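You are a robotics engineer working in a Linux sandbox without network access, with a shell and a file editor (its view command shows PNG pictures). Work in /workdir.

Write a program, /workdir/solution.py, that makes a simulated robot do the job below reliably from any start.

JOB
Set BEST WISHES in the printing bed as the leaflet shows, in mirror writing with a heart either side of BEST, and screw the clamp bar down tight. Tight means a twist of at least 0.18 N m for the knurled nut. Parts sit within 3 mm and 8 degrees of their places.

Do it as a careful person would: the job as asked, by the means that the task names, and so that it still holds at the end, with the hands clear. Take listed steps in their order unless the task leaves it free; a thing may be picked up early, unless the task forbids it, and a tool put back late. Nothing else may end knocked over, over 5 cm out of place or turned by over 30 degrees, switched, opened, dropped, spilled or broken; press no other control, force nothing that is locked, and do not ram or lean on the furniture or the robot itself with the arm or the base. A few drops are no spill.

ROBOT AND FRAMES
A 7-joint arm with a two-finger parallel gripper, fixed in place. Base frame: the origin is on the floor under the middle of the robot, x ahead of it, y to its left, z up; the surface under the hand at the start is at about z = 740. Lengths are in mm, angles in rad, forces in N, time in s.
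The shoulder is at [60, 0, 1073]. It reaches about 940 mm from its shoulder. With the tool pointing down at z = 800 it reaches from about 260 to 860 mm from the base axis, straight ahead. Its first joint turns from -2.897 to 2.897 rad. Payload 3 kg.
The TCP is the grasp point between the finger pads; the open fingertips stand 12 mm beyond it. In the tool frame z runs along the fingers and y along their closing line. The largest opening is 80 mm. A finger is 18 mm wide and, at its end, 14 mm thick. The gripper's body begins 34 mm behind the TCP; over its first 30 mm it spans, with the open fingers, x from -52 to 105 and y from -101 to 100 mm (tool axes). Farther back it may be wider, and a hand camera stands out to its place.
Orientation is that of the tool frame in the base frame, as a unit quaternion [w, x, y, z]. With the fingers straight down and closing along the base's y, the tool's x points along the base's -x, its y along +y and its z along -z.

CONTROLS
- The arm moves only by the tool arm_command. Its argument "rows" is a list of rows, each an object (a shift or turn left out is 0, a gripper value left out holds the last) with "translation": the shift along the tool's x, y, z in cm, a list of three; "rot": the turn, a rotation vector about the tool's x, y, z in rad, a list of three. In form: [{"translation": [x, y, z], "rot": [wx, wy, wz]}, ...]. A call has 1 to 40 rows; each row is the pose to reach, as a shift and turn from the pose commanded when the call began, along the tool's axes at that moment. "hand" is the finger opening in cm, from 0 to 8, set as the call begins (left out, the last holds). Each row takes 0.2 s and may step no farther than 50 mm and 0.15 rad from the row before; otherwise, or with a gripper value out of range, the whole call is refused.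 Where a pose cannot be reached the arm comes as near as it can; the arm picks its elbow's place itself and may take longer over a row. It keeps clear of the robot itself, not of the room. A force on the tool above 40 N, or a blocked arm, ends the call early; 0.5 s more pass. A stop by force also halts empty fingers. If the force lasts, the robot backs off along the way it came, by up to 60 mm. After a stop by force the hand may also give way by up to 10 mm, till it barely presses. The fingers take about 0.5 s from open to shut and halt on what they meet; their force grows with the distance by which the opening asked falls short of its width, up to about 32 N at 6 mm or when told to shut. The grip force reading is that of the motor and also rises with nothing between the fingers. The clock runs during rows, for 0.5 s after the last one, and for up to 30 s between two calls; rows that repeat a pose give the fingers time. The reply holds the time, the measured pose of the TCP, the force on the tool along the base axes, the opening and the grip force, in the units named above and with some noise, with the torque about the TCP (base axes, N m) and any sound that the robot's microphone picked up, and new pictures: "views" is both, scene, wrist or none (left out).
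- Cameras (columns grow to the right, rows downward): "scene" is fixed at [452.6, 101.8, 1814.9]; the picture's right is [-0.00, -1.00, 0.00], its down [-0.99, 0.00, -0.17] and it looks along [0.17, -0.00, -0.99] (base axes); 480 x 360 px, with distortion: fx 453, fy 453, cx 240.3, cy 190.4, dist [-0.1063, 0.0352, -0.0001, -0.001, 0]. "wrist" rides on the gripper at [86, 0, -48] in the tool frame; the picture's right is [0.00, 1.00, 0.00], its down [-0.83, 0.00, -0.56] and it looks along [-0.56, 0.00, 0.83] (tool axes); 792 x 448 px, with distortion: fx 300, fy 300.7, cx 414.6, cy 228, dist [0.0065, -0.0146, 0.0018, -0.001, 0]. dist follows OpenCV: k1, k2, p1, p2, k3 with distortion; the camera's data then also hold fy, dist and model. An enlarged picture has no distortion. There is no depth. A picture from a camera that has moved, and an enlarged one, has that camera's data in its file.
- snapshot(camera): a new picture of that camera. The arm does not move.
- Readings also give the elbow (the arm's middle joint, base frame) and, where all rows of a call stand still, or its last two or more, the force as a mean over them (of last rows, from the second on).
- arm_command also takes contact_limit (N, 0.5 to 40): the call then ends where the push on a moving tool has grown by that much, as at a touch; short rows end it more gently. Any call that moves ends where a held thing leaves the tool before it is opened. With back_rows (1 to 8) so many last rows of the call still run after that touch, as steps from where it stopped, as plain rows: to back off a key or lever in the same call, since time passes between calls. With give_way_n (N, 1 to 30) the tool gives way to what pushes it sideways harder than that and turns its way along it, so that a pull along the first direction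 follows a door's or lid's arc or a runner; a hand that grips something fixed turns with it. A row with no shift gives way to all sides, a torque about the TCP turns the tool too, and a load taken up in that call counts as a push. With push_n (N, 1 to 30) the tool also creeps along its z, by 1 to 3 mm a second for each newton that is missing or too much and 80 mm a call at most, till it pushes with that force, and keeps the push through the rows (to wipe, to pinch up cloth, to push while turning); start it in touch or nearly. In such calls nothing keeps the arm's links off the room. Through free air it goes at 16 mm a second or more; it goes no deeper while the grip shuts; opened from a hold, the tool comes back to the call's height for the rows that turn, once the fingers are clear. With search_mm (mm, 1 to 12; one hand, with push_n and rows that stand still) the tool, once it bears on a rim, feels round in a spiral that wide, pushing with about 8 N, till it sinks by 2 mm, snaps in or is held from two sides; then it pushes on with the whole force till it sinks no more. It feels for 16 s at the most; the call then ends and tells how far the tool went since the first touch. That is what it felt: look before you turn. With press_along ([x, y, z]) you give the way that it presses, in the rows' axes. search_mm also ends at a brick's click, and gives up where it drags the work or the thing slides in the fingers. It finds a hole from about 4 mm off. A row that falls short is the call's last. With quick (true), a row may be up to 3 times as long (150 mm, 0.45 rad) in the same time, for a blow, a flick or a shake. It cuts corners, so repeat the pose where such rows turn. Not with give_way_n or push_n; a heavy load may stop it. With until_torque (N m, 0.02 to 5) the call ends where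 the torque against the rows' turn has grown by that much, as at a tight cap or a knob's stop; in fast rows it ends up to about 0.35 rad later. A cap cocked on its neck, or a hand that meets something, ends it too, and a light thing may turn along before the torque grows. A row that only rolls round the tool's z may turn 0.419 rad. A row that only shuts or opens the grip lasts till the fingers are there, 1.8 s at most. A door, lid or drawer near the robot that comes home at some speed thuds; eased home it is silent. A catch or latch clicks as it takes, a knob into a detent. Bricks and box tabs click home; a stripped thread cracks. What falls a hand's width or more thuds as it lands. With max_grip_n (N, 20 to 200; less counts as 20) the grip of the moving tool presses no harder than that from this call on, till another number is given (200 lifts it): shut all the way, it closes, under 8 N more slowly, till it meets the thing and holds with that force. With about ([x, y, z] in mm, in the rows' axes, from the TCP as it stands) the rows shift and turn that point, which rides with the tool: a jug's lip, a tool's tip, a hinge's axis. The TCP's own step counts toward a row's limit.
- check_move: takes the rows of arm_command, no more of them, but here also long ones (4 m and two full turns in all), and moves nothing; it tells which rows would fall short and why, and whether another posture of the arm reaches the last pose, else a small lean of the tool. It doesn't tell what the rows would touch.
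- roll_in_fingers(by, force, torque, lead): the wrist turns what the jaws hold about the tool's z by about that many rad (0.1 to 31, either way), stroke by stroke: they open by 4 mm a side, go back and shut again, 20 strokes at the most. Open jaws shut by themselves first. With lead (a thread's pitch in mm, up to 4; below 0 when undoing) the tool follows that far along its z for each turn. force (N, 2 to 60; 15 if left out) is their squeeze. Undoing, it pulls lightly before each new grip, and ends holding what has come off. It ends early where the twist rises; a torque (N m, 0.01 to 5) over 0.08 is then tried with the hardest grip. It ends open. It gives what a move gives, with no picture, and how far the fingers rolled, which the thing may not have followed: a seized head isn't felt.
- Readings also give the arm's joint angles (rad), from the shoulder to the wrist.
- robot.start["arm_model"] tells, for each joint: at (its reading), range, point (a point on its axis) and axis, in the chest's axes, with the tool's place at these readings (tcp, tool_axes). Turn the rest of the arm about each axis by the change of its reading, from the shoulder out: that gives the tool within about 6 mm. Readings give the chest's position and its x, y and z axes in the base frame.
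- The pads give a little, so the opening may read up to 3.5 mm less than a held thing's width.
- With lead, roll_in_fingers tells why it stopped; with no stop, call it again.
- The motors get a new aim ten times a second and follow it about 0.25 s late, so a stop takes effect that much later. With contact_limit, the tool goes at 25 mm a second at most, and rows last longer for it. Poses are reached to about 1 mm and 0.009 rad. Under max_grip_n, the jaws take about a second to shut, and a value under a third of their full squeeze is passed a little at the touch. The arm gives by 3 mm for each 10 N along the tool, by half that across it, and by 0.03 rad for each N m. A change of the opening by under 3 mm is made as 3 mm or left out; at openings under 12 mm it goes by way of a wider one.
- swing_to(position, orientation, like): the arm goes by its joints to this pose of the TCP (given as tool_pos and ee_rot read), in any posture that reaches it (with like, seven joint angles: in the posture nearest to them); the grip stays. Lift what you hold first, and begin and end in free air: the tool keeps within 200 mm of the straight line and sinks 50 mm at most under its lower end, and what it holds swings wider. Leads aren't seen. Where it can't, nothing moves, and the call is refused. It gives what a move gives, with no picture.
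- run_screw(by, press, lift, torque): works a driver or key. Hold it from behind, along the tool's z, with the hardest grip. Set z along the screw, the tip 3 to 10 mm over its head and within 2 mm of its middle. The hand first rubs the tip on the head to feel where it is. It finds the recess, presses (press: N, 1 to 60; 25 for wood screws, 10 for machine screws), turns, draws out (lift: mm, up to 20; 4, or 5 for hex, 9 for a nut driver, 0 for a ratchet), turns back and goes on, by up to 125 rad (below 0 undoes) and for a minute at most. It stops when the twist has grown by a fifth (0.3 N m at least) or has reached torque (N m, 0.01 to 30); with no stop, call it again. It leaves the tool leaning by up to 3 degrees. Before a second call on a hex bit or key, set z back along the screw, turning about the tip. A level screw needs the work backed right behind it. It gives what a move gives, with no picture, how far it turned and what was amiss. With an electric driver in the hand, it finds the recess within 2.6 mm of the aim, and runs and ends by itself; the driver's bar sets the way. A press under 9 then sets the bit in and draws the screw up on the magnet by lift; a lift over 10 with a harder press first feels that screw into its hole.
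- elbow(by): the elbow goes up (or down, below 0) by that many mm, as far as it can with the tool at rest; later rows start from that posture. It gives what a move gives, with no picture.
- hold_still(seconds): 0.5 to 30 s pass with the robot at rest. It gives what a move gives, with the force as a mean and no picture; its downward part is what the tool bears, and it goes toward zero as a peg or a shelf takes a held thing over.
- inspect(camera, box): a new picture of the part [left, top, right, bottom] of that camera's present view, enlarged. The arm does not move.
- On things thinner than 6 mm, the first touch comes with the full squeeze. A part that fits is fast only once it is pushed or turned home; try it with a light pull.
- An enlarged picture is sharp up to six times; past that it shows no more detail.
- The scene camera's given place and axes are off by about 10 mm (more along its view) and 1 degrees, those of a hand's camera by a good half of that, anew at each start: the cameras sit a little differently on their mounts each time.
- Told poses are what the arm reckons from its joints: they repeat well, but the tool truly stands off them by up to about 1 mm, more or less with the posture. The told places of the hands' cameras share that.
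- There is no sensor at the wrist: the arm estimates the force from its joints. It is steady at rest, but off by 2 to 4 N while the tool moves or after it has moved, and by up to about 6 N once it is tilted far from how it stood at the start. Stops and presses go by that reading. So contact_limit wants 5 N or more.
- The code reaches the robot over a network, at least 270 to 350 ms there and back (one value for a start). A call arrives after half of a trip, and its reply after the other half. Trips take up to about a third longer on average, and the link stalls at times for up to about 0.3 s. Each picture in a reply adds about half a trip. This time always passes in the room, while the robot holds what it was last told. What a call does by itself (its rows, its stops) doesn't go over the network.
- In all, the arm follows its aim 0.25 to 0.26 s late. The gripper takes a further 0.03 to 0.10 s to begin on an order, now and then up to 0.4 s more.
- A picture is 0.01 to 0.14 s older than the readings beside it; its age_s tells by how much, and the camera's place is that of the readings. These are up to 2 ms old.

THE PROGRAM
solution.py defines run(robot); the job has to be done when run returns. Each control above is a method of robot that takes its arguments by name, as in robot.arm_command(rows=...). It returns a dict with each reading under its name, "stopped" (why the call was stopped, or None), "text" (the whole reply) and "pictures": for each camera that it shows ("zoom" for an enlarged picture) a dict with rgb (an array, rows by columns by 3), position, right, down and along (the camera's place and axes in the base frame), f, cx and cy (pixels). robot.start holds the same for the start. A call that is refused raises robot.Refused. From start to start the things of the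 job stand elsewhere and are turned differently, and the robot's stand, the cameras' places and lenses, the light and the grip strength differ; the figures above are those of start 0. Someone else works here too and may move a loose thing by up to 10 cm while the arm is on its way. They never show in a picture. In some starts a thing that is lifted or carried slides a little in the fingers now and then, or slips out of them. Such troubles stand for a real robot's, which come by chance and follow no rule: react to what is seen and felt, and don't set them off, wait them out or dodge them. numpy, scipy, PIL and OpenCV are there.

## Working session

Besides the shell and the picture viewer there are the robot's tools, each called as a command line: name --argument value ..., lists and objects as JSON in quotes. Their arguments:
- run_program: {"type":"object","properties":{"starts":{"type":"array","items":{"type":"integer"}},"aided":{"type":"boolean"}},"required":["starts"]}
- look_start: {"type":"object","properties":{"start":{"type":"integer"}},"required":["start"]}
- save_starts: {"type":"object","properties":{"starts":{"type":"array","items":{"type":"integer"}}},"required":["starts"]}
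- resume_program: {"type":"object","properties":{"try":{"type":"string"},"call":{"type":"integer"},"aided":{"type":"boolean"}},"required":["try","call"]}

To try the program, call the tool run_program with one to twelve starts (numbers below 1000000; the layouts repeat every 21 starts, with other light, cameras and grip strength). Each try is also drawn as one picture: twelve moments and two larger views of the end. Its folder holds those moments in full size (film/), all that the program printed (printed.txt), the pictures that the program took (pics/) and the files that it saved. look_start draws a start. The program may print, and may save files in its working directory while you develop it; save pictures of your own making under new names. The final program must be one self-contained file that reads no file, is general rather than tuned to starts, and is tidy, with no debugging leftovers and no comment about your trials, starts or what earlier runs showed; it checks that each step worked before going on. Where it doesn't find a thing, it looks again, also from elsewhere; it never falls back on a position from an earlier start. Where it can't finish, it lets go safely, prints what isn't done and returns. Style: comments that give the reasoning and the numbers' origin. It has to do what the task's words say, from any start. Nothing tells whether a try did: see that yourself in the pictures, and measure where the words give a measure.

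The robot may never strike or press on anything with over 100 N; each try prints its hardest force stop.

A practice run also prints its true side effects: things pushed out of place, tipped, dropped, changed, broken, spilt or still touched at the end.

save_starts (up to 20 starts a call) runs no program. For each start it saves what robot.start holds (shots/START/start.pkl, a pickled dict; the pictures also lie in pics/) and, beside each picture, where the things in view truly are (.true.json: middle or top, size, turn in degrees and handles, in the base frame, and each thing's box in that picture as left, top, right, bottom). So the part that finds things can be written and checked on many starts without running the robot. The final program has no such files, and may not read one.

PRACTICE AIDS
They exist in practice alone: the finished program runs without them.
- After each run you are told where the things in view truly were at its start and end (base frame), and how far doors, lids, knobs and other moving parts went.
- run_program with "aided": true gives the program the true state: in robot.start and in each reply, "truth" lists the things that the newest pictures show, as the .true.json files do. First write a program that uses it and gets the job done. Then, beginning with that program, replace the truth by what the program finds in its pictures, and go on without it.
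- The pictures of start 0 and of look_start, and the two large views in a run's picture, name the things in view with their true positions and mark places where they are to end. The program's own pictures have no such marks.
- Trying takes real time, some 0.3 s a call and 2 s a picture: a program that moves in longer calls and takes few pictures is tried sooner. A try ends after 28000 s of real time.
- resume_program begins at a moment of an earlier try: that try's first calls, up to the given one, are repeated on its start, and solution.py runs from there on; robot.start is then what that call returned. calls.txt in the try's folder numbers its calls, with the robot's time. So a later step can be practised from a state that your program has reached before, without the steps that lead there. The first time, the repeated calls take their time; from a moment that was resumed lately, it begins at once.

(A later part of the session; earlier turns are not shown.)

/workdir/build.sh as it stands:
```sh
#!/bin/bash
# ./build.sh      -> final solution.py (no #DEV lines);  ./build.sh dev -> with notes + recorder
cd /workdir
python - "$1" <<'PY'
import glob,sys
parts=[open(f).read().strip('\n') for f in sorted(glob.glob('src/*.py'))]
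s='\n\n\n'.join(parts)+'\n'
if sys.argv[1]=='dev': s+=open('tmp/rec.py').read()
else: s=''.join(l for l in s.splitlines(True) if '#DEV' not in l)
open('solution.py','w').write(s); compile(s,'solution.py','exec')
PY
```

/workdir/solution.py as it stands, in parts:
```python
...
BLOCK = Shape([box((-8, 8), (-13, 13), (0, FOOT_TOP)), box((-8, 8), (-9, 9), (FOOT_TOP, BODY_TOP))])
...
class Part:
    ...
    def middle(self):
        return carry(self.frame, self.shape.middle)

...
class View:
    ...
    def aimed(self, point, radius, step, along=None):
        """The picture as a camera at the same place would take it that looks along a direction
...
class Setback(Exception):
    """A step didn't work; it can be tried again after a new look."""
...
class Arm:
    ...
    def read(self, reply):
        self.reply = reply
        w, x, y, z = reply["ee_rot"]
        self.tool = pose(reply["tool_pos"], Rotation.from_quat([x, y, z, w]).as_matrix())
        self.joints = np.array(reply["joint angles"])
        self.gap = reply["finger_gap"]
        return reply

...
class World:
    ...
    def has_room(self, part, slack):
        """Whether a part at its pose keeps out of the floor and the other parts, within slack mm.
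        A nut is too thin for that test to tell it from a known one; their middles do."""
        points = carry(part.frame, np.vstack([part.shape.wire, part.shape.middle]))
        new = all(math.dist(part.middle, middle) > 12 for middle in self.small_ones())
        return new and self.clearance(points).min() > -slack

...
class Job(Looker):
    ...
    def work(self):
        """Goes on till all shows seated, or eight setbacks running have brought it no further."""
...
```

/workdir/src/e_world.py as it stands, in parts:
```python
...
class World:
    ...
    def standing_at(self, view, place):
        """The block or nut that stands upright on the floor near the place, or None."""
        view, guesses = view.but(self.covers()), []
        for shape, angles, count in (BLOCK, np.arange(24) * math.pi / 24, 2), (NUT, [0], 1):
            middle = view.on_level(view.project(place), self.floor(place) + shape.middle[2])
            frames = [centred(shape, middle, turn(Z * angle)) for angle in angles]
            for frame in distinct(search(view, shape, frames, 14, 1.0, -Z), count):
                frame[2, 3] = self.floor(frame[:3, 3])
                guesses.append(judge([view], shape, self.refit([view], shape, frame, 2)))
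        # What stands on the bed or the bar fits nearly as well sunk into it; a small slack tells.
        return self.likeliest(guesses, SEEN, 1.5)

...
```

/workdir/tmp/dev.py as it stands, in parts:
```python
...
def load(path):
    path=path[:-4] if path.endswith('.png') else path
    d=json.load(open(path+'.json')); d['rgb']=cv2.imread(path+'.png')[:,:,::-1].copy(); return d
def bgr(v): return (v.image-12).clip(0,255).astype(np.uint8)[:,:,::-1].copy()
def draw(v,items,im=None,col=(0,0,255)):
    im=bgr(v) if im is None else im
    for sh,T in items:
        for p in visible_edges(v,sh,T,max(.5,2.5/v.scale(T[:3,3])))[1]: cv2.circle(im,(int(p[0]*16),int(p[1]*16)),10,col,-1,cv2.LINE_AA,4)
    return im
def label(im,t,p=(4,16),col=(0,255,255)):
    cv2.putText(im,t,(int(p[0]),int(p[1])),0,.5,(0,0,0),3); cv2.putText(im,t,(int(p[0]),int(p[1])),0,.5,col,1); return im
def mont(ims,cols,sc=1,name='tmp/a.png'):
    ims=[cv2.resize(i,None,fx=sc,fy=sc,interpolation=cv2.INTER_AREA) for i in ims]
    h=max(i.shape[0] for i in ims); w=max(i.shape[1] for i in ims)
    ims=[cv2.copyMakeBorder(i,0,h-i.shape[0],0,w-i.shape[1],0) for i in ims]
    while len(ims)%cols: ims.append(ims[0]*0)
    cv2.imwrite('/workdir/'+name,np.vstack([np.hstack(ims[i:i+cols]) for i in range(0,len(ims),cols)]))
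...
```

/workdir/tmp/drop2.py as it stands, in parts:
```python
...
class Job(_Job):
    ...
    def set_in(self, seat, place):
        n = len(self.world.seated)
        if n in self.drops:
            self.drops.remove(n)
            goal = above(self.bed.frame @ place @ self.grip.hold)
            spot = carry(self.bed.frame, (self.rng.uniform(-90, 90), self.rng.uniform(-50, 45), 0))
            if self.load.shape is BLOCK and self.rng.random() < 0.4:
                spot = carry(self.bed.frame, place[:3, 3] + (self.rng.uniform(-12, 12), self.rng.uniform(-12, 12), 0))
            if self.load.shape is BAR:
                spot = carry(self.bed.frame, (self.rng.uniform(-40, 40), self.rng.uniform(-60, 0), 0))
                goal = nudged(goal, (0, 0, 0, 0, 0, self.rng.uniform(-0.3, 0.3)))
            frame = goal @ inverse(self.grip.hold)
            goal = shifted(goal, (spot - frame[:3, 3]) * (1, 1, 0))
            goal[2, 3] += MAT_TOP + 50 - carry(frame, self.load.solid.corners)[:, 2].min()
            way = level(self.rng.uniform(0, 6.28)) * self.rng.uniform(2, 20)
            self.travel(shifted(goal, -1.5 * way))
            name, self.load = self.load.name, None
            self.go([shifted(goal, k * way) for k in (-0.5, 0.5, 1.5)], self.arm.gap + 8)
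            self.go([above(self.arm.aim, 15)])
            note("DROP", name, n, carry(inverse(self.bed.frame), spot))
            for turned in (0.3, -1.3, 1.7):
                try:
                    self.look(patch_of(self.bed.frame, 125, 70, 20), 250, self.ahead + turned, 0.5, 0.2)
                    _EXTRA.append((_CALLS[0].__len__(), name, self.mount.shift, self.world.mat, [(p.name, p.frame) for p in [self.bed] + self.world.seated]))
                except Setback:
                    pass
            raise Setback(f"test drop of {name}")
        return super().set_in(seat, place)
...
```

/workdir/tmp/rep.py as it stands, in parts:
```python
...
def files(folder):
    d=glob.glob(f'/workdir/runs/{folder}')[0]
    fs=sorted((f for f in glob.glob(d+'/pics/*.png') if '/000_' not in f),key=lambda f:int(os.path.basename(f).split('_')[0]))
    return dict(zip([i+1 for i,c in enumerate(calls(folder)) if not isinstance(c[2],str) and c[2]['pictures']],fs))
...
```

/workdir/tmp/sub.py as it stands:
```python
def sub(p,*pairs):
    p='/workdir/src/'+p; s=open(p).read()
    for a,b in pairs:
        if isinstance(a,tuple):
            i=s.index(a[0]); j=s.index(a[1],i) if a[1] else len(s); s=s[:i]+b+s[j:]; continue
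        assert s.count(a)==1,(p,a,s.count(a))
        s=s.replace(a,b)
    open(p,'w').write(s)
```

run_program --starts '[2524,2528,2532,2533,2537,2540,2523,2530]'

```text
start 2524: the program ran to its end; ended at 1343 s after 582 calls; force stops 0; side effects: none; picture: runs/037_start2524/film.png
truly, at the start (base frame, mm): printing bed middle [726.0, 122.0, 763.0], turned -79.0 degrees; heart block middle [608.0, 88.0, 764.0], turned 14.0 degrees; letter b block middle [738.0, 533.0, 764.0], turned 177.0 degrees; letter e block middle [655.0, 291.0, 764.0], turned -148.0 degrees; letter s block middle [505.0, -75.0, 764.0], turned -73.0 degrees; letter t block middle [636.0, -225.0, 764.0], turned -36.0 degrees; heart block middle [797.0, 279.0, 764.0], turned 7.0 degrees; letter w block middle [470.0, 120.0, 748.0], turned -72.0 degrees; letter i block middle [738.0, 495.0, 764.0], turned -87.0 degrees; letter s block middle [753.0, -70.0, 764.0], turned 85.0 degrees; letter h block middle [612.0, -154.0, 764.0], turned -71.0 degrees; letter e block middle [621.0, 198.0, 764.0], turned 86.0 degrees; letter s block middle [603.0, 239.0, 764.0], turned -15.0 degrees; clamp bar middle [497.0, 275.0, 756.0], turned -59.0 degrees; knurled nut middle [668.0, 508.0, 755.0], turned 83.0 degrees; knurled nut middle [785.0, -169.0, 755.0], turned -142.0 degrees
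truly, at the end (base frame, mm): printing bed middle [719.0, 121.0, 763.0], turned -79.0 degrees; heart block middle [760.0, 80.0, 772.0], turned -79.0 degrees; letter b block middle [756.0, 100.0, 772.0], turned -79.0 degrees; letter e block middle [681.0, 144.0, 772.0], turned -79.0 degrees; letter s block middle [749.0, 137.0, 772.0], turned -79.0 degrees; letter t block middle [745.0, 157.0, 772.0], turned -79.0 degrees; heart block middle [741.0, 176.0, 772.0], turned -78.0 degrees; letter w block middle [697.0, 68.0, 772.0], turned -79.0 degrees; letter i block middle [693.0, 86.0, 772.0], turned -78.0 degrees; letter s block middle [688.0, 106.0, 772.0], turned -79.0 degrees; letter h block middle [685.0, 124.0, 772.0], turned -79.0 degrees; letter e block middle [753.0, 119.0, 772.0], turned -79.0 degrees; letter s block middle [677.0, 163.0, 772.0], turned -79.0 degrees; clamp bar middle [719.0, 121.0, 774.0], turned -78.0 degrees; knurled nut middle [701.0, 209.0, 778.0], turned -67.0 degrees; knurled nut middle [736.0, 34.0, 777.0], turned 17.0 degrees
Setback: the heart isn't where it was
The type is set and the clamp bar is screwed down.
cpu 94 calls 582

start 2528: the program ran to its end; ended at 1043 s after 468 calls; force stops 0; side effects: none; picture: runs/037_start2528/film.png
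truly, at the start (base frame, mm): printing bed middle [715.0, 150.0, 763.0], turned -90.0 degrees; heart block middle [792.0, -26.0, 764.0], turned 161.0 degrees; letter b block middle [697.0, 386.0, 764.0], turned -18.0 degrees; letter e block middle [786.0, 295.0, 764.0], turned 7.0 degrees; letter s block middle [446.0, -82.0, 748.0], turned -54.0 degrees; letter t block middle [631.0, -124.0, 764.0], turned 4.0 degrees; heart block middle [746.0, 312.0, 764.0], turned 41.0 degrees; letter w block middle [585.0, -191.0, 764.0], turned -65.0 degrees; letter i block middle [752.0, 452.0, 764.0], turned 59.0 degrees; letter s block middle [796.0, 227.0, 764.0], turned -19.0 degrees; letter h block middle [739.0, -242.0, 764.0], turned -31.0 degrees; letter e block middle [623.0, 287.0, 764.0], turned 33.0 degrees; letter s block middle [537.0, 288.0, 764.0], turned 21.0 degrees; clamp bar middle [468.0, 28.0, 755.0], turned -150.0 degrees; knurled nut middle [614.0, 527.0, 755.0], turned -38.0 degrees; knurled nut middle [687.0, -268.0, 755.0], turned -45.0 degrees
truly, at the end (base frame, mm): printing bed middle [715.0, 148.0, 763.0], turned -90.0 degrees; heart block middle [748.0, 197.0, 772.0], turned -90.0 degrees; letter b block middle [747.0, 119.0, 772.0], turned -91.0 degrees; letter e block middle [683.0, 177.0, 772.0], turned -89.0 degrees; letter s block middle [683.0, 197.0, 772.0], turned -90.0 degrees; letter t block middle [747.0, 178.0, 772.0], turned -90.0 degrees; heart block middle [747.0, 100.0, 772.0], turned -90.0 degrees; letter w block middle [683.0, 100.0, 772.0], turned -90.0 degrees; letter i block middle [683.0, 119.0, 772.0], turned 90.0 degrees; letter s block middle [682.0, 138.0, 772.0], turned -90.0 degrees; letter h block middle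 [683.0, 158.0, 772.0], turned -90.0 degrees; letter e block middle [748.0, 138.0, 772.0], turned -91.0 degrees; letter s block middle [748.0, 158.0, 772.0], turned -90.0 degrees; clamp bar middle [716.0, 148.0, 774.0], turned -90.0 degrees; knurled nut middle [715.0, 59.0, 777.0], turned 136.0 degrees; knurled nut middle [715.0, 237.0, 778.0], turned 101.0 degrees
The type is set and the clamp bar is screwed down.
cpu 54 calls 468

start 2532: the program ran to its end; ended at 1378 s after 586 calls; force stops 0; side effects: none; picture: runs/037_start2532/film.png
truly, at the start (base frame, mm): printing bed middle [802.0, 136.0, 763.0], turned 89.0 degrees; heart block middle [768.0, -9.0, 764.0], turned -11.0 degrees; letter b block middle [683.0, 384.0, 764.0], turned 158.0 degrees; letter e block middle [746.0, 318.0, 764.0], turned 81.0 degrees; letter s block middle [646.0, -165.0, 764.0], turned 173.0 degrees; letter t block middle [822.0, -188.0, 764.0], turned 75.0 degrees; heart block middle [658.0, 258.0, 764.0], turned 109.0 degrees; letter w block middle [508.0, -127.0, 748.0], turned 96.0 degrees; letter i block middle [779.0, 486.0, 764.0], turned 48.0 degrees; letter s block middle [722.0, 22.0, 764.0], turned -18.0 degrees; letter h block middle [813.0, -285.0, 764.0], turned 78.0 degrees; letter e block middle [683.0, 111.0, 764.0], turned -3.0 degrees; letter s block middle [582.0, 445.0, 764.0], turned -104.0 degrees; clamp bar middle [558.0, 88.0, 756.0], turned -99.0 degrees; knurled nut middle [690.0, 441.0, 755.0], turned -26.0 degrees; knurled nut middle [684.0, -179.0, 755.0], turned 100.0 degrees
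truly, at the end (base frame, mm): printing bed middle [775.0, 159.0, 763.0], turned 89.0 degrees; heart block middle [808.0, 207.0, 772.0], turned -92.0 degrees; letter b block middle [806.0, 129.0, 772.0], turned -92.0 degrees; letter e block middle [743.0, 189.0, 772.0], turned -91.0 degrees; letter s block middle [742.0, 150.0, 772.0], turned -91.0 degrees; letter t block middle [808.0, 187.0, 772.0], turned -91.0 degrees; heart block middle [805.0, 110.0, 772.0], turned -91.0 degrees; letter w block middle [741.0, 111.0, 772.0], turned -91.0 degrees; letter i block middle [742.0, 130.0, 772.0], turned -91.0 degrees; letter s block middle [743.0, 208.0, 772.0], turned -91.0 degrees; letter h block middle [742.0, 170.0, 772.0], turned 89.0 degrees; letter e block middle [807.0, 149.0, 772.0], turned -92.0 degrees; letter s block middle [807.0, 168.0, 772.0], turned -92.0 degrees; clamp bar middle [775.0, 159.0, 774.0], turned -91.0 degrees; knurled nut middle [777.0, 248.0, 778.0], turned 101.0 degrees; knurled nut middle [773.0, 70.0, 777.0], turned -53.0 degrees
Setback: the heart isn't where it was
Setback: no S can be found
The type is set and the clamp bar is screwed down.
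cpu 94 calls 586

start 2533: the program ran to its end; ended at 1163 s after 510 calls; force stops 0; side effects: none; picture: runs/037_start2533/film.png
truly, at the start (base frame, mm): printing bed middle [715.0, 115.0, 763.0], turned -91.0 degrees; heart block middle [778.0, -107.0, 764.0], turned 51.0 degrees; letter b block middle [631.0, 512.0, 764.0], turned -30.0 degrees; letter e block middle [637.0, 294.0, 764.0], turned -158.0 degrees; letter s block middle [460.0, -171.0, 748.0], turned 102.0 degrees; letter t block middle [711.0, -217.0, 764.0], turned -148.0 degrees; heart block middle [697.0, 264.0, 764.0], turned -177.0 degrees; letter w block middle [580.0, -149.0, 764.0], turned 22.0 degrees; letter i block middle [749.0, 422.0, 764.0], turned 106.0 degrees; letter s block middle [740.0, -33.0, 764.0], turned 22.0 degrees; letter h block middle [752.0, -242.0, 764.0], turned -104.0 degrees; letter e block middle [768.0, 289.0, 764.0], turned -51.0 degrees; letter s block middle [510.0, 293.0, 764.0], turned -86.0 degrees; clamp bar middle [484.0, 121.0, 756.0], turned 135.0 degrees; knurled nut middle [698.0, 356.0, 755.0], turned 80.0 degrees; knurled nut middle [791.0, -176.0, 755.0], turned -94.0 degrees
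truly, at the end (base frame, mm): printing bed middle [714.0, 116.0, 763.0], turned -92.0 degrees; heart block middle [748.0, 164.0, 772.0], turned -92.0 degrees; letter b block middle [746.0, 85.0, 772.0], turned -92.0 degrees; letter e block middle [747.0, 105.0, 772.0], turned -92.0 degrees; letter s block middle [683.0, 165.0, 772.0], turned -92.0 degrees; letter t block middle [748.0, 143.0, 772.0], turned -92.0 degrees; heart block middle [745.0, 66.0, 772.0], turned -92.0 degrees; letter w block middle [681.0, 68.0, 772.0], turned -92.0 degrees; letter i block middle [681.0, 87.0, 772.0], turned -91.0 degrees; letter s block middle [682.0, 107.0, 772.0], turned -92.0 degrees; letter h block middle [682.0, 126.0, 772.0], turned 88.0 degrees; letter e block middle [683.0, 145.0, 772.0], turned -92.0 degrees; letter s block middle [748.0, 124.0, 772.0], turned -92.0 degrees; clamp bar middle [715.0, 116.0, 774.0], turned 88.0 degrees; knurled nut middle [717.0, 205.0, 778.0], turned -107.0 degrees; knurled nut middle [712.0, 27.0, 777.0], turned 78.0 degrees
Setback: the H has left the fingers
The type is set and the clamp bar is screwed down.
cpu 68 calls 510

start 2537: the program ran to its end; ended at 1112 s after 507 calls; force stops 0; side effects: none; picture: runs/037_start2537/film.png
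truly, at the start (base frame, mm): printing bed middle [715.0, 150.0, 763.0], turned -90.0 degrees; heart block middle [698.0, -63.0, 764.0], turned 69.0 degrees; letter b block middle [775.0, 462.0, 764.0], turned 93.0 degrees; letter e block middle [713.0, 382.0, 764.0], turned -13.0 degrees; letter s block middle [499.0, 182.0, 764.0], turned 33.0 degrees; letter t block middle [644.0, -111.0, 764.0], turned -10.0 degrees; heart block middle [635.0, 286.0, 764.0], turned 22.0 degrees; letter w block middle [497.0, 76.0, 764.0], turned 70.0 degrees; letter i block middle [731.0, 453.0, 764.0], turned 30.0 degrees; letter s block middle [708.0, 6.0, 764.0], turned 166.0 degrees; letter h block middle [812.0, -152.0, 764.0], turned -142.0 degrees; letter e block middle [737.0, 312.0, 764.0], turned -11.0 degrees; letter s block middle [463.0, 462.0, 748.0], turned -173.0 degrees; clamp bar middle [585.0, 150.0, 756.0], turned -90.0 degrees; knurled nut middle [745.0, 544.0, 755.0], turned -24.0 degrees; knurled nut middle [734.0, -224.0, 755.0], turned 88.0 degrees
truly, at the end (base frame, mm): printing bed middle [715.0, 149.0, 763.0], turned -90.0 degrees; heart block middle [747.0, 198.0, 772.0], turned -90.0 degrees; letter b block middle [747.0, 121.0, 772.0], turned -90.0 degrees; letter e block middle [748.0, 139.0, 772.0], turned -90.0 degrees; letter s block middle [748.0, 159.0, 772.0], turned -90.0 degrees; letter t block middle [748.0, 178.0, 772.0], turned -90.0 degrees; heart block middle [748.0, 101.0, 772.0], turned -89.0 degrees; letter w block middle [683.0, 101.0, 772.0], turned -89.0 degrees; letter i block middle [683.0, 120.0, 772.0], turned -90.0 degrees; letter s block middle [683.0, 139.0, 772.0], turned -90.0 degrees; letter h block middle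 [683.0, 159.0, 772.0], turned -89.0 degrees; letter e block middle [683.0, 178.0, 772.0], turned -90.0 degrees; letter s block middle [683.0, 198.0, 772.0], turned -89.0 degrees; clamp bar middle [716.0, 150.0, 774.0], turned -90.0 degrees; knurled nut middle [715.0, 60.0, 777.0], turned 103.0 degrees; knurled nut middle [715.0, 238.0, 778.0], turned 141.0 degrees
The type is set and the clamp bar is screwed down.
cpu 80 calls 507

start 2540: the program ran to its end; ended at 1183 s after 515 calls; force stops 0; side effects: none; picture: runs/037_start2540/film.png
truly, at the start (base frame, mm): printing bed middle [690.0, 90.0, 763.0], turned 71.0 degrees; heart block middle [650.0, -67.0, 764.0], turned 147.0 degrees; letter b block middle [613.0, 475.0, 764.0], turned -23.0 degrees; letter e block middle [632.0, 327.0, 764.0], turned -6.0 degrees; letter s block middle [523.0, 33.0, 764.0], turned -124.0 degrees; letter t block middle [617.0, -175.0, 764.0], turned 161.0 degrees; heart block middle [738.0, 254.0, 764.0], turned 159.0 degrees; letter w block middle [544.0, -237.0, 764.0], turned 61.0 degrees; letter i block middle [706.0, 422.0, 764.0], turned 137.0 degrees; letter s block middle [750.0, -86.0, 764.0], turned -91.0 degrees; letter h block middle [845.0, -124.0, 748.0], turned 101.0 degrees; letter e block middle [771.0, 313.0, 764.0], turned -38.0 degrees; letter s block middle [532.0, 404.0, 764.0], turned -21.0 degrees; clamp bar middle [498.0, 149.0, 756.0], turned -135.0 degrees; knurled nut middle [727.0, 463.0, 755.0], turned 1.0 degrees; knurled nut middle [747.0, -254.0, 755.0], turned -55.0 degrees
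truly, at the end (base frame, mm): printing bed middle [690.0, 89.0, 763.0], turned 71.0 degrees; heart block middle [704.0, 33.0, 772.0], turned -110.0 degrees; letter b block middle [710.0, 51.0, 772.0], turned -110.0 degrees; letter e block middle [718.0, 69.0, 772.0], turned -110.0 degrees; letter s block middle [724.0, 88.0, 772.0], turned -110.0 degrees; letter t block middle [730.0, 106.0, 772.0], turned -109.0 degrees; heart block middle [737.0, 124.0, 772.0], turned -109.0 degrees; letter w block middle [644.0, 54.0, 772.0], turned -109.0 degrees; letter i block middle [650.0, 73.0, 772.0], turned 71.0 degrees; letter s block middle [676.0, 146.0, 772.0], turned -109.0 degrees; letter h block middle [662.0, 110.0, 772.0], turned 71.0 degrees; letter e block middle [669.0, 127.0, 772.0], turned -109.0 degrees; letter s block middle [656.0, 92.0, 772.0], turned -109.0 degrees; clamp bar middle [691.0, 89.0, 774.0], turned -110.0 degrees; knurled nut middle [660.0, 6.0, 777.0], turned -176.0 degrees; knurled nut middle [720.0, 173.0, 778.0], turned 78.0 degrees
The type is set and the clamp bar is screwed down.
cpu 82 calls 515

start 2523: the program ran to its end; ended at 1124 s after 486 calls; force stops 0; side effects: none; picture: runs/037_start2523/film.png
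truly, at the start (base frame, mm): printing bed middle [715.0, 150.0, 763.0], turned -90.0 degrees; heart block middle [754.0, 15.0, 764.0], turned -107.0 degrees; letter b block middle [610.0, 390.0, 764.0], turned 61.0 degrees; letter e block middle [761.0, 290.0, 764.0], turned 96.0 degrees; letter s block middle [507.0, 179.0, 764.0], turned -70.0 degrees; letter t block middle [846.0, -109.0, 759.0], turned -101.0 degrees; heart block middle [710.0, 301.0, 764.0], turned 21.0 degrees; letter w block middle [542.0, 99.0, 764.0], turned 80.0 degrees; letter i block middle [654.0, 543.0, 764.0], turned -61.0 degrees; letter s block middle [653.0, 9.0, 764.0], turned 153.0 degrees; letter h block middle [762.0, -179.0, 764.0], turned 152.0 degrees; letter e block middle [659.0, 343.0, 764.0], turned -56.0 degrees; letter s block middle [524.0, 131.0, 764.0], turned -84.0 degrees; clamp bar middle [466.0, -63.0, 754.0], turned 111.0 degrees; knurled nut middle [616.0, 466.0, 755.0], turned 23.0 degrees; knurled nut middle [736.0, -236.0, 755.0], turned 48.0 degrees
truly, at the end (base frame, mm): printing bed middle [715.0, 149.0, 763.0], turned -90.0 degrees; heart block middle [747.0, 198.0, 772.0], turned -90.0 degrees; letter b block middle [747.0, 121.0, 772.0], turned -90.0 degrees; letter e block middle [683.0, 178.0, 772.0], turned -90.0 degrees; letter s block middle [683.0, 198.0, 772.0], turned -90.0 degrees; letter t block middle [747.0, 178.0, 772.0], turned -90.0 degrees; heart block middle [747.0, 101.0, 772.0], turned -90.0 degrees; letter w block middle [683.0, 101.0, 772.0], turned -90.0 degrees; letter i block middle [683.0, 120.0, 772.0], turned 90.0 degrees; letter s block middle [748.0, 159.0, 772.0], turned -90.0 degrees; letter h block middle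 [682.0, 159.0, 772.0], turned 90.0 degrees; letter e block middle [748.0, 139.0, 772.0], turned -90.0 degrees; letter s block middle [682.0, 139.0, 772.0], turned -90.0 degrees; clamp bar middle [715.0, 150.0, 774.0], turned 90.0 degrees; knurled nut middle [715.0, 60.0, 777.0], turned -168.0 degrees; knurled nut middle [715.0, 238.0, 778.0], turned 116.0 degrees
The type is set and the clamp bar is screwed down.
cpu 63 calls 486

start 2530: the program ran to its end; ended at 1094 s after 490 calls; force stops 0; side effects: none; picture: runs/037_start2530/film.png
truly, at the start (base frame, mm): printing bed middle [711.0, 145.0, 763.0], turned -112.0 degrees; heart block middle [793.0, -27.0, 764.0], turned 33.0 degrees; letter b block middle [731.0, 454.0, 764.0], turned -84.0 degrees; letter e block middle [758.0, 300.0, 764.0], turned -122.0 degrees; letter s block middle [534.0, 7.0, 764.0], turned -125.0 degrees; letter t block middle [765.0, -200.0, 764.0], turned -19.0 degrees; heart block middle [635.0, 290.0, 764.0], turned -87.0 degrees; letter w block middle [474.0, -5.0, 759.0], turned -102.0 degrees; letter i block middle [673.0, 340.0, 764.0], turned 62.0 degrees; letter s block middle [696.0, -57.0, 764.0], turned 177.0 degrees; letter h block middle [613.0, -173.0, 764.0], turned 61.0 degrees; letter e block middle [675.0, 294.0, 764.0], turned 12.0 degrees; letter s block middle [476.0, 120.0, 756.0], turned 175.0 degrees; clamp bar middle [495.0, 325.0, 756.0], turned -76.0 degrees; knurled nut middle [738.0, 497.0, 755.0], turned -86.0 degrees; knurled nut middle [819.0, -197.0, 755.0], turned -115.0 degrees
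truly, at the end (base frame, mm): printing bed middle [711.0, 145.0, 763.0], turned -112.0 degrees; heart block middle [760.0, 178.0, 772.0], turned -112.0 degrees; letter b block middle [730.0, 106.0, 772.0], turned -113.0 degrees; letter e block middle [692.0, 184.0, 772.0], turned -112.0 degrees; letter s block middle [678.0, 148.0, 772.0], turned -111.0 degrees; letter t block middle [752.0, 160.0, 772.0], turned -112.0 degrees; heart block middle [723.0, 88.0, 772.0], turned -112.0 degrees; letter w block middle [663.0, 112.0, 772.0], turned -112.0 degrees; letter i block middle [671.0, 130.0, 772.0], turned 68.0 degrees; letter s block middle [700.0, 202.0, 772.0], turned -112.0 degrees; letter h block middle [685.0, 167.0, 772.0], turned 68.0 degrees; letter e block middle [738.0, 124.0, 772.0], turned -112.0 degrees; letter s block middle [745.0, 142.0, 772.0], turned -112.0 degrees; clamp bar middle [712.0, 145.0, 774.0], turned -112.0 degrees; knurled nut middle [678.0, 63.0, 777.0], turned 112.0 degrees; knurled nut middle [745.0, 228.0, 778.0], turned 67.0 degrees
The type is set and the clamp bar is screwed down.
cpu 53 calls 490
```

```bash
cd /workdir && rm -rf tmp/src_ctx9 && cp -r src tmp/src_ctx9 && cat tmp/lg.sh; tmp/lg.sh 037_start2532 6 22 | cut -c1-220; echo ------; tmp/lg.sh 037_start2524 4 10 | cut -c1-220
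```

```text
#!/bin/bash
# lg.sh folder [before] [after]: context round each setback
grep -B${2:-7} -A${3:-0} '^## call' /workdir/runs/$1/log.txt | cut -c1-${4:-170}
drag [-29.5 -30.5   0. ]
   bed 0.60 [-0.6 -0.2  0.2] 0.0 deg 
   clasp 38.9 [-0.  -0.  -0.2]
   bed 0.79 [3.7 0.2 0.8] -0.0 deg 
move heart [658.1 258.3 763. ] w18/27 [ 0.   0.  28.5] lean 0>0 seat t=150
   hover I -0.10 [-5.4  0.7 -0. ] 18.1 deg [10.4 13.9  0. ]
## call 66 Setback: the heart isn't where it was
   bed 0.79 [-0.3 -0.3  0. ] -0.0 deg 
   stud 0.16 [771.4  69.5 771.6]
   stud 0.15 [775.2 247.7 771.5]
   elbow -0.66 -> -0.66 1 None
bar 0.68 [556.3  89.3 756.3] [-0. -0.  1.]
  examine [740.5  15.3 763. ] 0 []
  examine [ 525.  -120.8  763. ] 1 []
   lying [ 501.  -124.8  747. ] ['0.53', '0.53', '0.53', '0.53']
    -> W [ 508.6 -127.6  748.1] [1. 0. 0.]
  examine [ 511.1 -144.3  763. ] 0 []
   lying [721.   34.7 784. ] ['0.59x', '0.34x', '0.27', '0.26']
   lying [743.9 173.1 784. ] ['0.38x', '0.35x', '0.32', '0.31x']
   lying [799.6 160.1 784. ] ['0.38x', '0.34', '0.33x', '0.30']
found bed(774,159) bar(556,89) S(580,446) nut(683,-177) S(645,-164) nut(721,25) O(754,-149) R(684,-89) heart(666,182) heart(767,-8) T(822,-187) E(682,112) E(745,320) nut(
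move heart [665.9 182.  763. ] w18/27 [ 0.   0.  28.5] lean 0>0 seat t=290
   hover heart 0.69 [ 0.9 -0.4 -0. ] 0.4 deg [0.4 6.8 9.3]
   clasp 17.2 [-0.2  0.2  0.3]
   load 0.68 [-0.2  0.2 -0.6] 0.4 | 0.70 [-0.   0.2 -1. ] -0.3 | 17.2 
   bed 0.59 [-0.1 -0.4  0.2] -0.0 deg 
   lowered miss [-0.4 -0.2  0. ] short 0.3 [-3.1, 2.4, 4.3]
   bed 0.56 [-0.2 -0.3  0. ] 0.1 deg 
   home heart 0.66 [ 0.2 -0.2  0.4] [0.7 7.5 8. ] 
--
   load 0.63 [-0.6  0.2 -0.5] 0.5 | 0.64 [-1.2  0.2 -0.2] 0.1 | 17.2 
   bed 0.73 [1.1 0.8 0.1] 0.1 deg 
   stop stopped in row 9: the force on the tool changed by as much as was asked; th [0.4, -1.2, 0.6]
   lowered miss [-0.2  0.5  0. ] short 0.4 [0.4, -1.2, 0.6]
   bed 0.69 [-0.  -0.1 -0. ] -0.1 deg 
   home E 0.55 [-0.6  0.5  0.3] [1.1 6.3 9.4] 
## call 326 Setback: no S can be found
   bed 0.69 [-0.9 -0.5 -0.2] 0.0 deg 
   stud 0.19 [771.8  69.4 771.5]
   stud 0.16 [775.3 247.5 771.3]
   elbow -0.69 -> -0.69 1 None
bar 0.68 [556.4  89.3 756.2] [-0.  0.  1.]
found bed(774,158) bar(556,89) nut(683,-177) O(754,-149) S(721,23) R(684,-89) nut(688,443) N(824,351) strangers []
move S [720.8  23.5 763. ] w18/27 [ 0.   0.  28.5] lean 0>0 seat t=805
   hover S 0.66 [-1.  -0.2  0. ] 0.5 deg [1.  5.4 0.8]
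   clasp 17.2 [ 0.1 -0.  -0.2]
   load 0.67 [-0.5  0.2 -0.4] 0.1 | 0.69 [-0.9  0.2 -0.2] -0.1 | 17.2 
   bed 0.73 [-0.1 -0.3  0.1] -0.0 deg 
   stop stopped in row 9: the force on the tool changed by as much as was asked; th [0.9, -0.5, 0.0]
   lowered miss [-0.8 -0.3  0. ] short 0.5 [0.9, -0.5, 0.0]
   bed 0.77 [ 0.1  0.1 -0. ] 0.1 deg 
   home S 0.64 [ 0.6 -0.1  0.3] [ 2.2 10.9  1. ] 
move bar [556.4  89.3 756.2] w11.3/16 [ 0.   0.  18.8] lean 0>0 seat t=845
   hover bar 0.71 [-0.1  0.   0.4] 0.3 deg [0 0 0]
   clasp 11.5 [-0.3  0.6 -0.2]
   load 0.66 [-0.2 -0.1 -0.5] -0.0 | 0.68 [-0.5 -0.1 -0.5] -0.0 | 11.5 
   bed 0.75 [-0.2 -0.2  0.1] 0.1 deg 
   lowered miss [ 0.1 -0.  -0. ] short 0.8 [-0.8, -0.9, 2.1]
   bed 0.67 [-0.  -0.1 -0. ] -0.1 deg 
--
   twist 0.5 1.1 True [776.  248.1 788.7] 24.6 0.32
   twist 0.3 0.4 True [776.6 248.1 788.4] 24.6 0.48
   twist 0.5 4.0 True [776.6 247.9 788.2] 24.6 -0.21
   bed 0.64 [-1.8  1.1  0. ] -0.4 deg 
   home nut 0.73 [0.3 0.2 0.7] [0 0 0] 
   bed 0.69 [ 0.2 -0.2 -0.1] 0.0 deg 
## call 586 The type is set and the clamp bar is screwed down.
## call 586 cpu 94 calls 586
------
   clasp 39.0 [ 0.1 -0.1  0.1]
   bed 0.79 [ 0.1  0.2 -0.2] 0.0 deg 
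move heart [609.4  89.  763. ] w18/27 [ 0.   0.  28.5] lean 0>0 seat t=149
   hover I -0.07 [ 9.  -2.9  0. ] 14.1 deg [10.3 13.9  0. ]
## call 69 Setback: the heart isn't where it was
   bed 0.79 [-0.1 -0.1  0. ] -0.0 deg 
   stud 0.10 [737.3  34.7 777. ]
   stud 0.25 [701.5 209.9 771.9]
bar 0.74 [497.3 275.4 756.8] [-0.  0.  1.]
  examine [483.2 142.2 763. ] 1 []
   lying [459.2 118.2 751. ] ['0.59', '0.59', '0.59', '0.59']
    -> None [471.3 120.9 748.1] [1. 0. 0.]
  examine [476.2  95.1 763. ] 0 []
  examine [457.4 113.1 763. ] 0 []
   lying [754.1 123.4 784. ] ['0.49x', '0.34', '0.32', '0.30']
--
   twist 0.5 3.7 False [701.3 208.6 787.4] 24.6 -0.40
   bed 0.72 [-1.1 -0.1  0.1] -0.1 deg 
   home nut 0.80 [0.2 0.1 0.8] [0 0 0] 
   bed 0.72 [ 0.3  0.3 -0.1] 0.1 deg 
## call 582 The type is set and the clamp bar is screwed down.
## call 582 cpu 94 calls 582
```

```bash
cd /workdir && cat tmp/rep.py tmp/dev.py; ls runs/037_start2532/pics | head -50 | tr '\n' ' '
```

```text
# offline replay of a dev try with the solution.py of that try; hook(job,call) lets me stop at a call
import pickle,sys,os,json,glob,time
import numpy as np, cv2
class Stop(BaseException): pass
def replay(folder,upto,quiet=True):
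    """returns (namespace, job, last view) just when call number upto+1 would be made"""
    d=glob.glob(f'/workdir/runs/{folder}')[0]; start,calls=pickle.load(open(d+'/replies.pkl','rb'))
    F=files(folder)
    def fill(r,n):
        for k,p in r['pictures'].items(): p['rgb']=cv2.imread(F[n] if n else f'{d}/pics/000_{k}.png')[:,:,::-1].copy()
        return r
    class R:
        class Refused(Exception): pass
        n=0
        def __getattr__(s,name):
            def call(**kw):
                if s.n>=upto: raise Stop
                nm,k,r=calls[s.n]; s.n+=1
                assert nm==name,(s.n,nm,name)
                if isinstance(r,str): raise s.Refused(r)
                return fill(r,s.n)
            return call
    r=R(); r.start=fill(start,0)
    ns={}; exec(open(d+'/solution.py').read(),ns); job=ns['Job'](r)
    if not quiet: ns['note']=print
    try: job.work()
    except Stop: pass
    return ns,job
def calls(folder): return pickle.load(open(glob.glob(f'/workdir/runs/{folder}')[0]+'/replies.pkl','rb'))[1]
def files(folder):
    d=glob.glob(f'/workdir/runs/{folder}')[0]
    fs=sorted((f for f in glob.glob(d+'/pics/*.png') if '/000_' not in f),key=lambda f:int(os.path.basename(f).split('_')[0]))
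    return dict(zip([i+1 for i,c in enumerate(calls(folder)) if not isinstance(c[2],str) and c[2]['pictures']],fs))
def show(folder,ns,cols=2,sc=.8):
    F=files(folder); ims=[]
    for n in ns:
        im=cv2.resize(cv2.imread(F[n]),None,fx=sc,fy=sc,interpolation=cv2.INTER_AREA); cv2.putText(im,str(n),(4,16),0,.6,(0,255,255),2); ims.append(im)
    h=max(i.shape[0] for i in ims); w=max(i.shape[1] for i in ims)
    ims=[cv2.copyMakeBorder(i,0,h-i.shape[0],0,w-i.shape[1],0) for i in ims]
    while len(ims)%cols: ims.append(ims[0]*0)
    cv2.imwrite('/workdir/tmp/a.png',np.vstack([np.hstack(ims[i:i+cols]) for i in range(0,len(ims),cols)]))
if __name__=='__main__': show(sys.argv[1],list(map(int,sys.argv[4:])),int(sys.argv[2]),float(sys.argv[3]))
import json,pickle,glob,time,sys,os
for _f in sorted(glob.glob('/workdir/src/*.py')): exec(compile(open(_f).read(),_f,'exec'))
np.set_printoptions(precision=2,suppress=True,linewidth=160)
def load(path):
    path=path[:-4] if path.endswith('.png') else path
    d=json.load(open(path+'.json')); d['rgb']=cv2.imread(path+'.png')[:,:,::-1].copy(); return d
def bgr(v): return (v.image-12).clip(0,255).astype(np.uint8)[:,:,::-1].copy()
def draw(v,items,im=None,col=(0,0,255)):
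    im=bgr(v) if im is None else im
    for sh,T in items:
        for p in visible_edges(v,sh,T,max(.5,2.5/v.scale(T[:3,3])))[1]: cv2.circle(im,(int(p[0]*16),int(p[1]*16)),10,col,-1,cv2.LINE_AA,4)
    return im
def label(im,t,p=(4,16),col=(0,255,255)):
    cv2.putText(im,t,(int(p[0]),int(p[1])),0,.5,(0,0,0),3); cv2.putText(im,t,(int(p[0]),int(p[1])),0,.5,col,1); return im
def mont(ims,cols,sc=1,name='tmp/a.png'):
    ims=[cv2.resize(i,None,fx=sc,fy=sc,interpolation=cv2.INTER_AREA) for i in ims]
    h=max(i.shape[0] for i in ims); w=max(i.shape[1] for i in ims)
    ims=[cv2.copyMakeBorder(i,0,h-i.shape[0],0,w-i.shape[1],0) for i in ims]
    while len(ims)%cols: ims.append(ims[0]*0)
    cv2.imwrite('/workdir/'+name,np.vstack([np.hstack(ims[i:i+cols]) for i in range(0,len(ims),cols)]))
def truth(n):
    T={}
    for c in('scene','wrist'):
        for t in json.load(open(f'/workdir/shots/{n}/pics/000_{c}.true.json'))['things']: T[(t['name'],tuple(t['centre']))]=t
    return list(T.values())
SETS=[0,3,4,5,7,8,10,12,14,15,16,17,20]
def dataset(n,mount):
    d=f'/workdir/runs/{"011" if n==4 else "012"}_start{n}'
    log=json.load(open(d+'/log.json')); fs=[f for f in sorted(glob.glob(d+'/pics/*.png')) if '/000_' not in f]
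    out={}
    for l,f in zip(log['log'],fs): out.setdefault(l['tag'],[]).append(View.of(load(f),mount))
    out['last']=[View.of(load(fs[-1]),mount)]
    out['mat']=upright(log['mat'][0],log['mat'][1]-math.pi/2)
    return out
def note(*a): print(*a)
000_scene.json 000_scene.png 000_wrist.json 000_wrist.png 003_zoom.json 003_zoom.png 006_zoom.json 006_zoom.png 009_zoom.json 009_zoom.png 012_zoom.json 012_zoom.png 015_zoom.json 015_zoom.png 017_zoom.json 017_zoom.png 020_zoom.json 020_zoom.png 023_zoom.json 023_zoom.png 025_zoom.json 025_zoom.png 028_zoom.json 028_zoom.png 030_zoom.json 030_zoom.png 033_zoom.json 033_zoom.png 036_zoom.json 036_zoom.png 039_zoom.json 039_zoom.png 042_zoom.json 042_zoom.png 044_zoom.json 044_zoom.png 047_zoom.json 047_zoom.png 049_zoom.json 049_zoom.png 052_zoom.json 052_zoom.png 054_zoom.json 054_zoom.png 057_zoom.json 057_zoom.png 061_zoom.json 061_zoom.png 063_zoom.json 063_zoom.png 
```

```bash
cd /workdir/tmp && cat > m1.py <<'EOF'
from rep import *
import rep
folder='037_start2532'
d=f'/workdir/runs/{folder}'
src=open(d+'/solution.py').read()
# wrap standing_at to record calls near the place
REC=[]
import builtins
_exec=exec
def replay2(upto):
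    start,calls=pickle.load(open(d+'/replies.pkl','rb')); F=files(folder)
    def fill(r,n):
        for k,p in r['pictures'].items(): p['rgb']=cv2.imread(F[n] if n else f'{d}/pics/000_{k}.png')[:,:,::-1].copy()
        return r
    class R:
        class Refused(Exception): pass
        n=0
        def __getattr__(s,name):
            def call(**kw):
                if s.n>=upto: raise Stop
                nm,k,r=calls[s.n]; s.n+=1
                return fill(r,s.n)
            return call
    r=R(); r.start=fill(start,0)
    ns={}; exec(src,ns); W=ns['World']; lk=W.likeliest; sa=W.standing_at
    cur={}
    def sa2(self,view,place):
        cur['v']=view; cur['p']=place; return sa(self,view,place)
    def lk2(self,g,least,slack):
        out=lk(self,g,least,slack)
        if slack<2 and np.hypot(*(cur['p'][:2]-(722,22)))<30:
            print(r.n,cur['p'],[(round(s,2),p.name,p.middle.round(),self.has_room(p,slack),np.round(getattr(p,'dbg',[0]),2).tolist()) for s,p in g],out and out.name); REC.append((cur['v'],g))
        return out
    W.standing_at=sa2; W.likeliest=lk2
    job=ns['Job'](r)
    try: job.work()
    except Stop: pass
    return ns,job
ns,job=replay2(125)
import dev
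ims=[]
for v,g in REC:
    a=v.aimed(np.array([722,22,763.]),40,0.2)
    ims.append(dev.bgr(a))
    for s,p in g[::2]:
        ims.append(dev.label(dev.draw(a,[(p.shape,p.frame)]),'%.2f %s'%(s,p.name)))
dev.mont(ims,3,.8)
EOF
python m1.py
```

```text
44 [722.9  24.  763. ] [(np.float64(0.45), 'S', array([722.,  22., 763.]), np.True_, [0.52, 0.02, 0.08, 0.01, 233.53, 55.77]), (np.float64(-0.16), None, array([725.,  23., 763.]), np.True_, [0.27, 0.14, 0.15, 0.02, 233.24, 77.93]), (np.float64(0.29), 'nut', array([723.,  23., 755.]), np.True_, [0])] S
Setback: the heart isn't where it was
100 [738.1  12.8 763. ] [(np.float64(0.45), None, array([722.,  23., 763.]), np.True_, [0.56, 0.04, 0.05, 0.0, 170.62, 0.0]), (np.float64(0.45), None, array([722.,  23., 763.]), np.True_, [0.56, 0.04, 0.05, 0.0, 170.18, 0.0]), (np.float64(0.24), 'nut', array([741.,  17., 755.]), np.True_, [0])] None
100 [720.3  24.5 763. ] [(np.float64(0.38), 'S', array([721.,  23., 763.]), np.True_, [0.48, 0.03, 0.06, 0.0, 232.94, 72.07]), (np.float64(0.08), None, array([719.,  22., 763.]), np.True_, [0.32, 0.08, 0.08, 0.02, 233.89, 54.0]), (np.float64(0.39), 'nut', array([721.,  25., 755.]), np.True_, [0])] nut
```

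View /workdir/tmp/a.png

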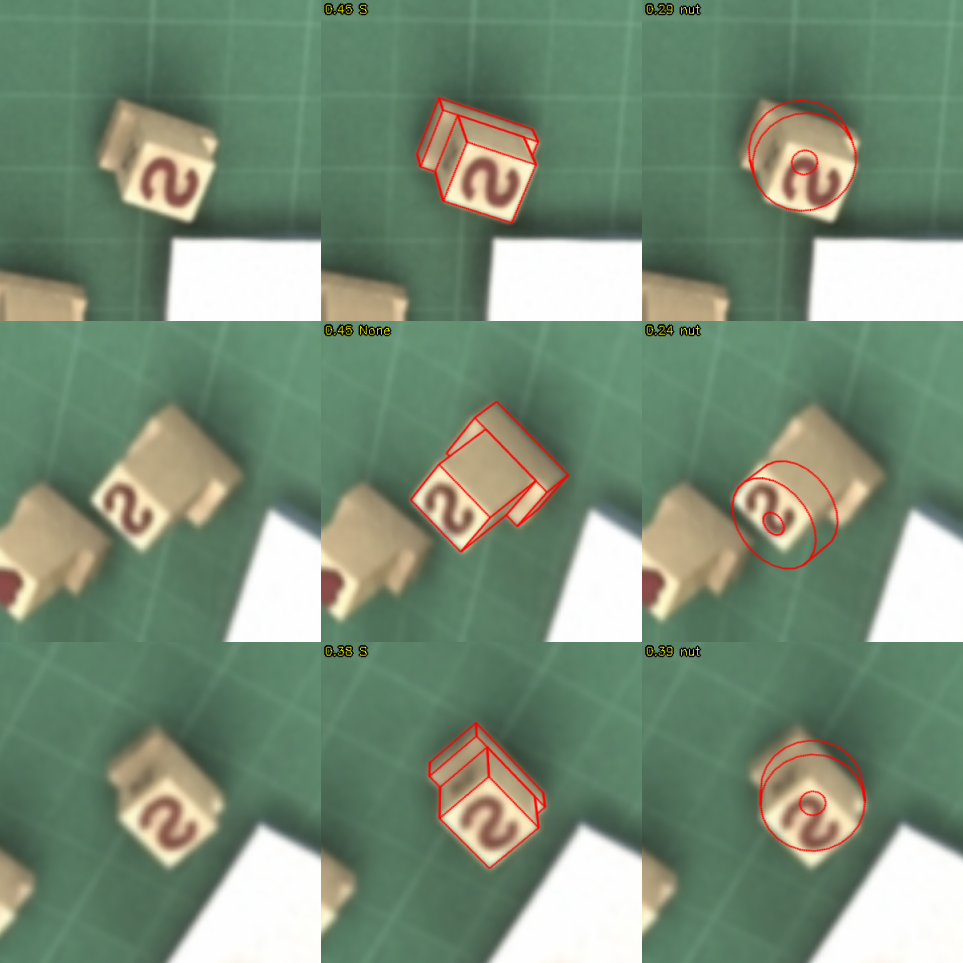

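```bash
cd /workdir && grep -h "hover nut" runs/03[3-7]*/log.txt | awk '{print $3}' | sort -n | tr '\n' ' '; echo; grep -h "home nut" runs/03[3-7]*/log.txt | awk '{print $3}' | sort -n | tr '\n' ' '; echo; grep -h -A3 "hover nut" runs/03[3-7]*/log.txt | grep load | awk '{print $2}' | sort -n | tr '\n' ' '; echo
cat > tmp/m2.py <<'EOF'
from rep import *
import sys
def go(folder,upto):
    d=f'/workdir/runs/{folder}'; src=open(d+'/solution.py').read()
    start,calls=pickle.load(open(d+'/replies.pkl','rb')); F=files(folder)
    def fill(r,n):
        for k,p in r['pictures'].items(): p['rgb']=cv2.imread(F[n] if n else f'{d}/pics/000_{k}.png')[:,:,::-1].copy()
        return r
    class R:
        class Refused(Exception): pass
        n=0
        def __getattr__(s,name):
            def call(**kw):
                if s.n>=upto: raise Stop
                nm,k,r=calls[s.n]; s.n+=1
                return fill(r,s.n)
            return call
    r=R(); r.start=fill(start,0)
    ns={}; exec(src,ns); W=ns['World']; lk=W.likeliest; B=[];N=[];F_=[]
    def lk2(self,g,least,slack):
        out=lk(self,g,least,slack)
        if slack<2 and out:
            if out.name=='nut': N.append(g[-1][0])
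            else: B.append(max(s for s,_ in g[:-1])); F_.append(g[-1][0])
        return out
    W.likeliest=lk2
    job=ns['Job'](r)
    try: job.work()
    except Stop: pass
    print(folder,'nuts',np.round(N,2).tolist(),'blocks min/med %.2f %.2f'%(min(B),np.median(B)),'false nut max %.2f'%max(F_))
for f in sorted(glob.glob('/workdir/runs/037*')): go(os.path.basename(f),60)
EOF
cd tmp && python m2.py
```

```text
0.29 0.36 0.43 0.47 0.53 0.53 0.54 0.57 0.57 0.57 0.57 0.58 0.58 0.59 0.60 0.60 0.61 0.61 0.61 0.61 0.65 0.66 0.66 0.67 0.67 0.68 0.68 0.68 0.69 0.70 0.70 0.71 0.71 0.71 0.72 0.72 0.72 0.73 0.73 0.73 0.73 0.73 0.74 0.74 0.74 0.74 0.74 0.74 0.75 0.75 0.75 0.75 0.75 0.75 0.75 0.76 0.76 0.76 0.76 0.76 0.76 0.77 0.77 0.77 0.78 0.78 0.78 0.78 0.78 0.78 0.78 0.79 0.79 0.79 0.79 0.80 0.80 0.80 0.80 0.81 0.81 0.83 0.84 0.85 0.85 
0.31 0.62 0.65 0.65 0.67 0.68 0.69 0.71 0.71 0.71 0.72 0.72 0.73 0.73 0.73 0.73 0.73 0.74 0.74 0.74 0.74 0.75 0.76 0.76 0.77 0.77 0.77 0.77 0.77 0.77 0.78 0.78 0.78 0.79 0.80 0.80 0.80 0.80 0.80 0.81 0.81 0.81 0.82 0.82 
0.41 0.46 0.55 0.57 0.59 0.59 0.60 0.63 0.65 0.65 0.65 0.66 0.67 0.67 0.68 0.68 0.69 0.69 0.69 0.69 0.69 0.70 0.70 0.70 0.70 0.70 0.71 0.72 0.72 0.72 0.73 0.73 0.73 0.74 0.74 0.75 0.75 0.75 0.75 0.76 0.76 0.77 0.78 0.78 0.79 0.79 0.80 0.80 0.80 0.80 0.80 0.81 0.81 0.81 0.82 0.82 0.82 0.82 0.82 0.85 
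037_start2523 nuts [0.75, 0.82] blocks min/med 0.49 0.63 false nut max 0.38
037_start2524 nuts [0.8, 0.8] blocks min/med 0.48 0.56 false nut max 0.33
037_start2528 nuts [0.65, 0.79] blocks min/med 0.40 0.50 false nut max 0.34
037_start2530 nuts [0.78, 0.79] blocks min/med 0.47 0.52 false nut max 0.42
037_start2532 nuts [0.74, 0.81] blocks min/med 0.45 0.53 false nut max 0.33
037_start2533 nuts [0.71, 0.7] blocks min/med 0.39 0.49 false nut max 0.35
037_start2537 nuts [0.68, 0.75] blocks min/med 0.39 0.46 false nut max 0.38
037_start2540 nuts [0.8, 0.79] blocks min/med 0.50 0.56 false nut max 0.36
```

```bash
cd /workdir/tmp && cat > e1.py <<'EOF'
from sub import sub
sub('e_world.py',("""        # What stands on the bed or the bar fits""","""        # A nut on the floor scores over 0.6, its round outline laid on a block up to 0.45.
        guesses = [(score, part) for score, part in guesses if part.shape is BLOCK or score > 0.5]
        # What stands on the bed or the bar fits"""))
EOF
python e1.py; cd .. && python - <<'EOF'
s=open('tmp/drop2.py').read()
a=s.index("            for turned in (0.3, -1.3, 1.7):"); b=s.index("            raise Setback(f\"test drop")
s=s[:a]+s[b:]
open('tmp/drop4.py','w').write(s)
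EOF
./build.sh dev && cat tmp/drop4.py >> solution.py && cat tmp/dr.py; df -h /workdir | tail -1; du -sh runs
```

```text
# where did each dropped part end up (truth), in the bed's frame
import pickle,sys,glob,numpy as np
for d in sorted(glob.glob(f'/workdir/runs/{sys.argv[1]}*/extra.pkl')):
    ex=pickle.load(open(d,'rb')); calls=pickle.load(open(d.replace('extra','replies'),'rb'))[1]; last=-99
    for n,name,mount,mat,parts,*_ in ex:
        if n-last<10: last=n; continue
        last=n; B=np.linalg.inv(parts[0][1]); out=[]
        for t in calls[n-1][2]['truth']:
            c=B[:3,:3]@t['centre']+B[:3,3]
            if 'bed' in t['name'] or abs(c[0])>130 or abs(c[1])>75: continue
            known=min([np.linalg.norm(f[:3,:3]@(0,0,{'bar':8.5,'nut':7}.get(nm,16))+f[:3,3]-t['centre']) for nm,f in parts[1:]],default=99)
            if known>2 or t['tilt']>3: out.append('%s %s tilt %d'%(t['name'].replace('letter ','').replace(' block',''),c.round().astype(int),t['tilt']))
        print(d.split('/')[-2],n,name,len(parts)-1,'|','; '.join(out))
/dev/vda        252G  2.8G   79G   4% /
1.1G	runs
```

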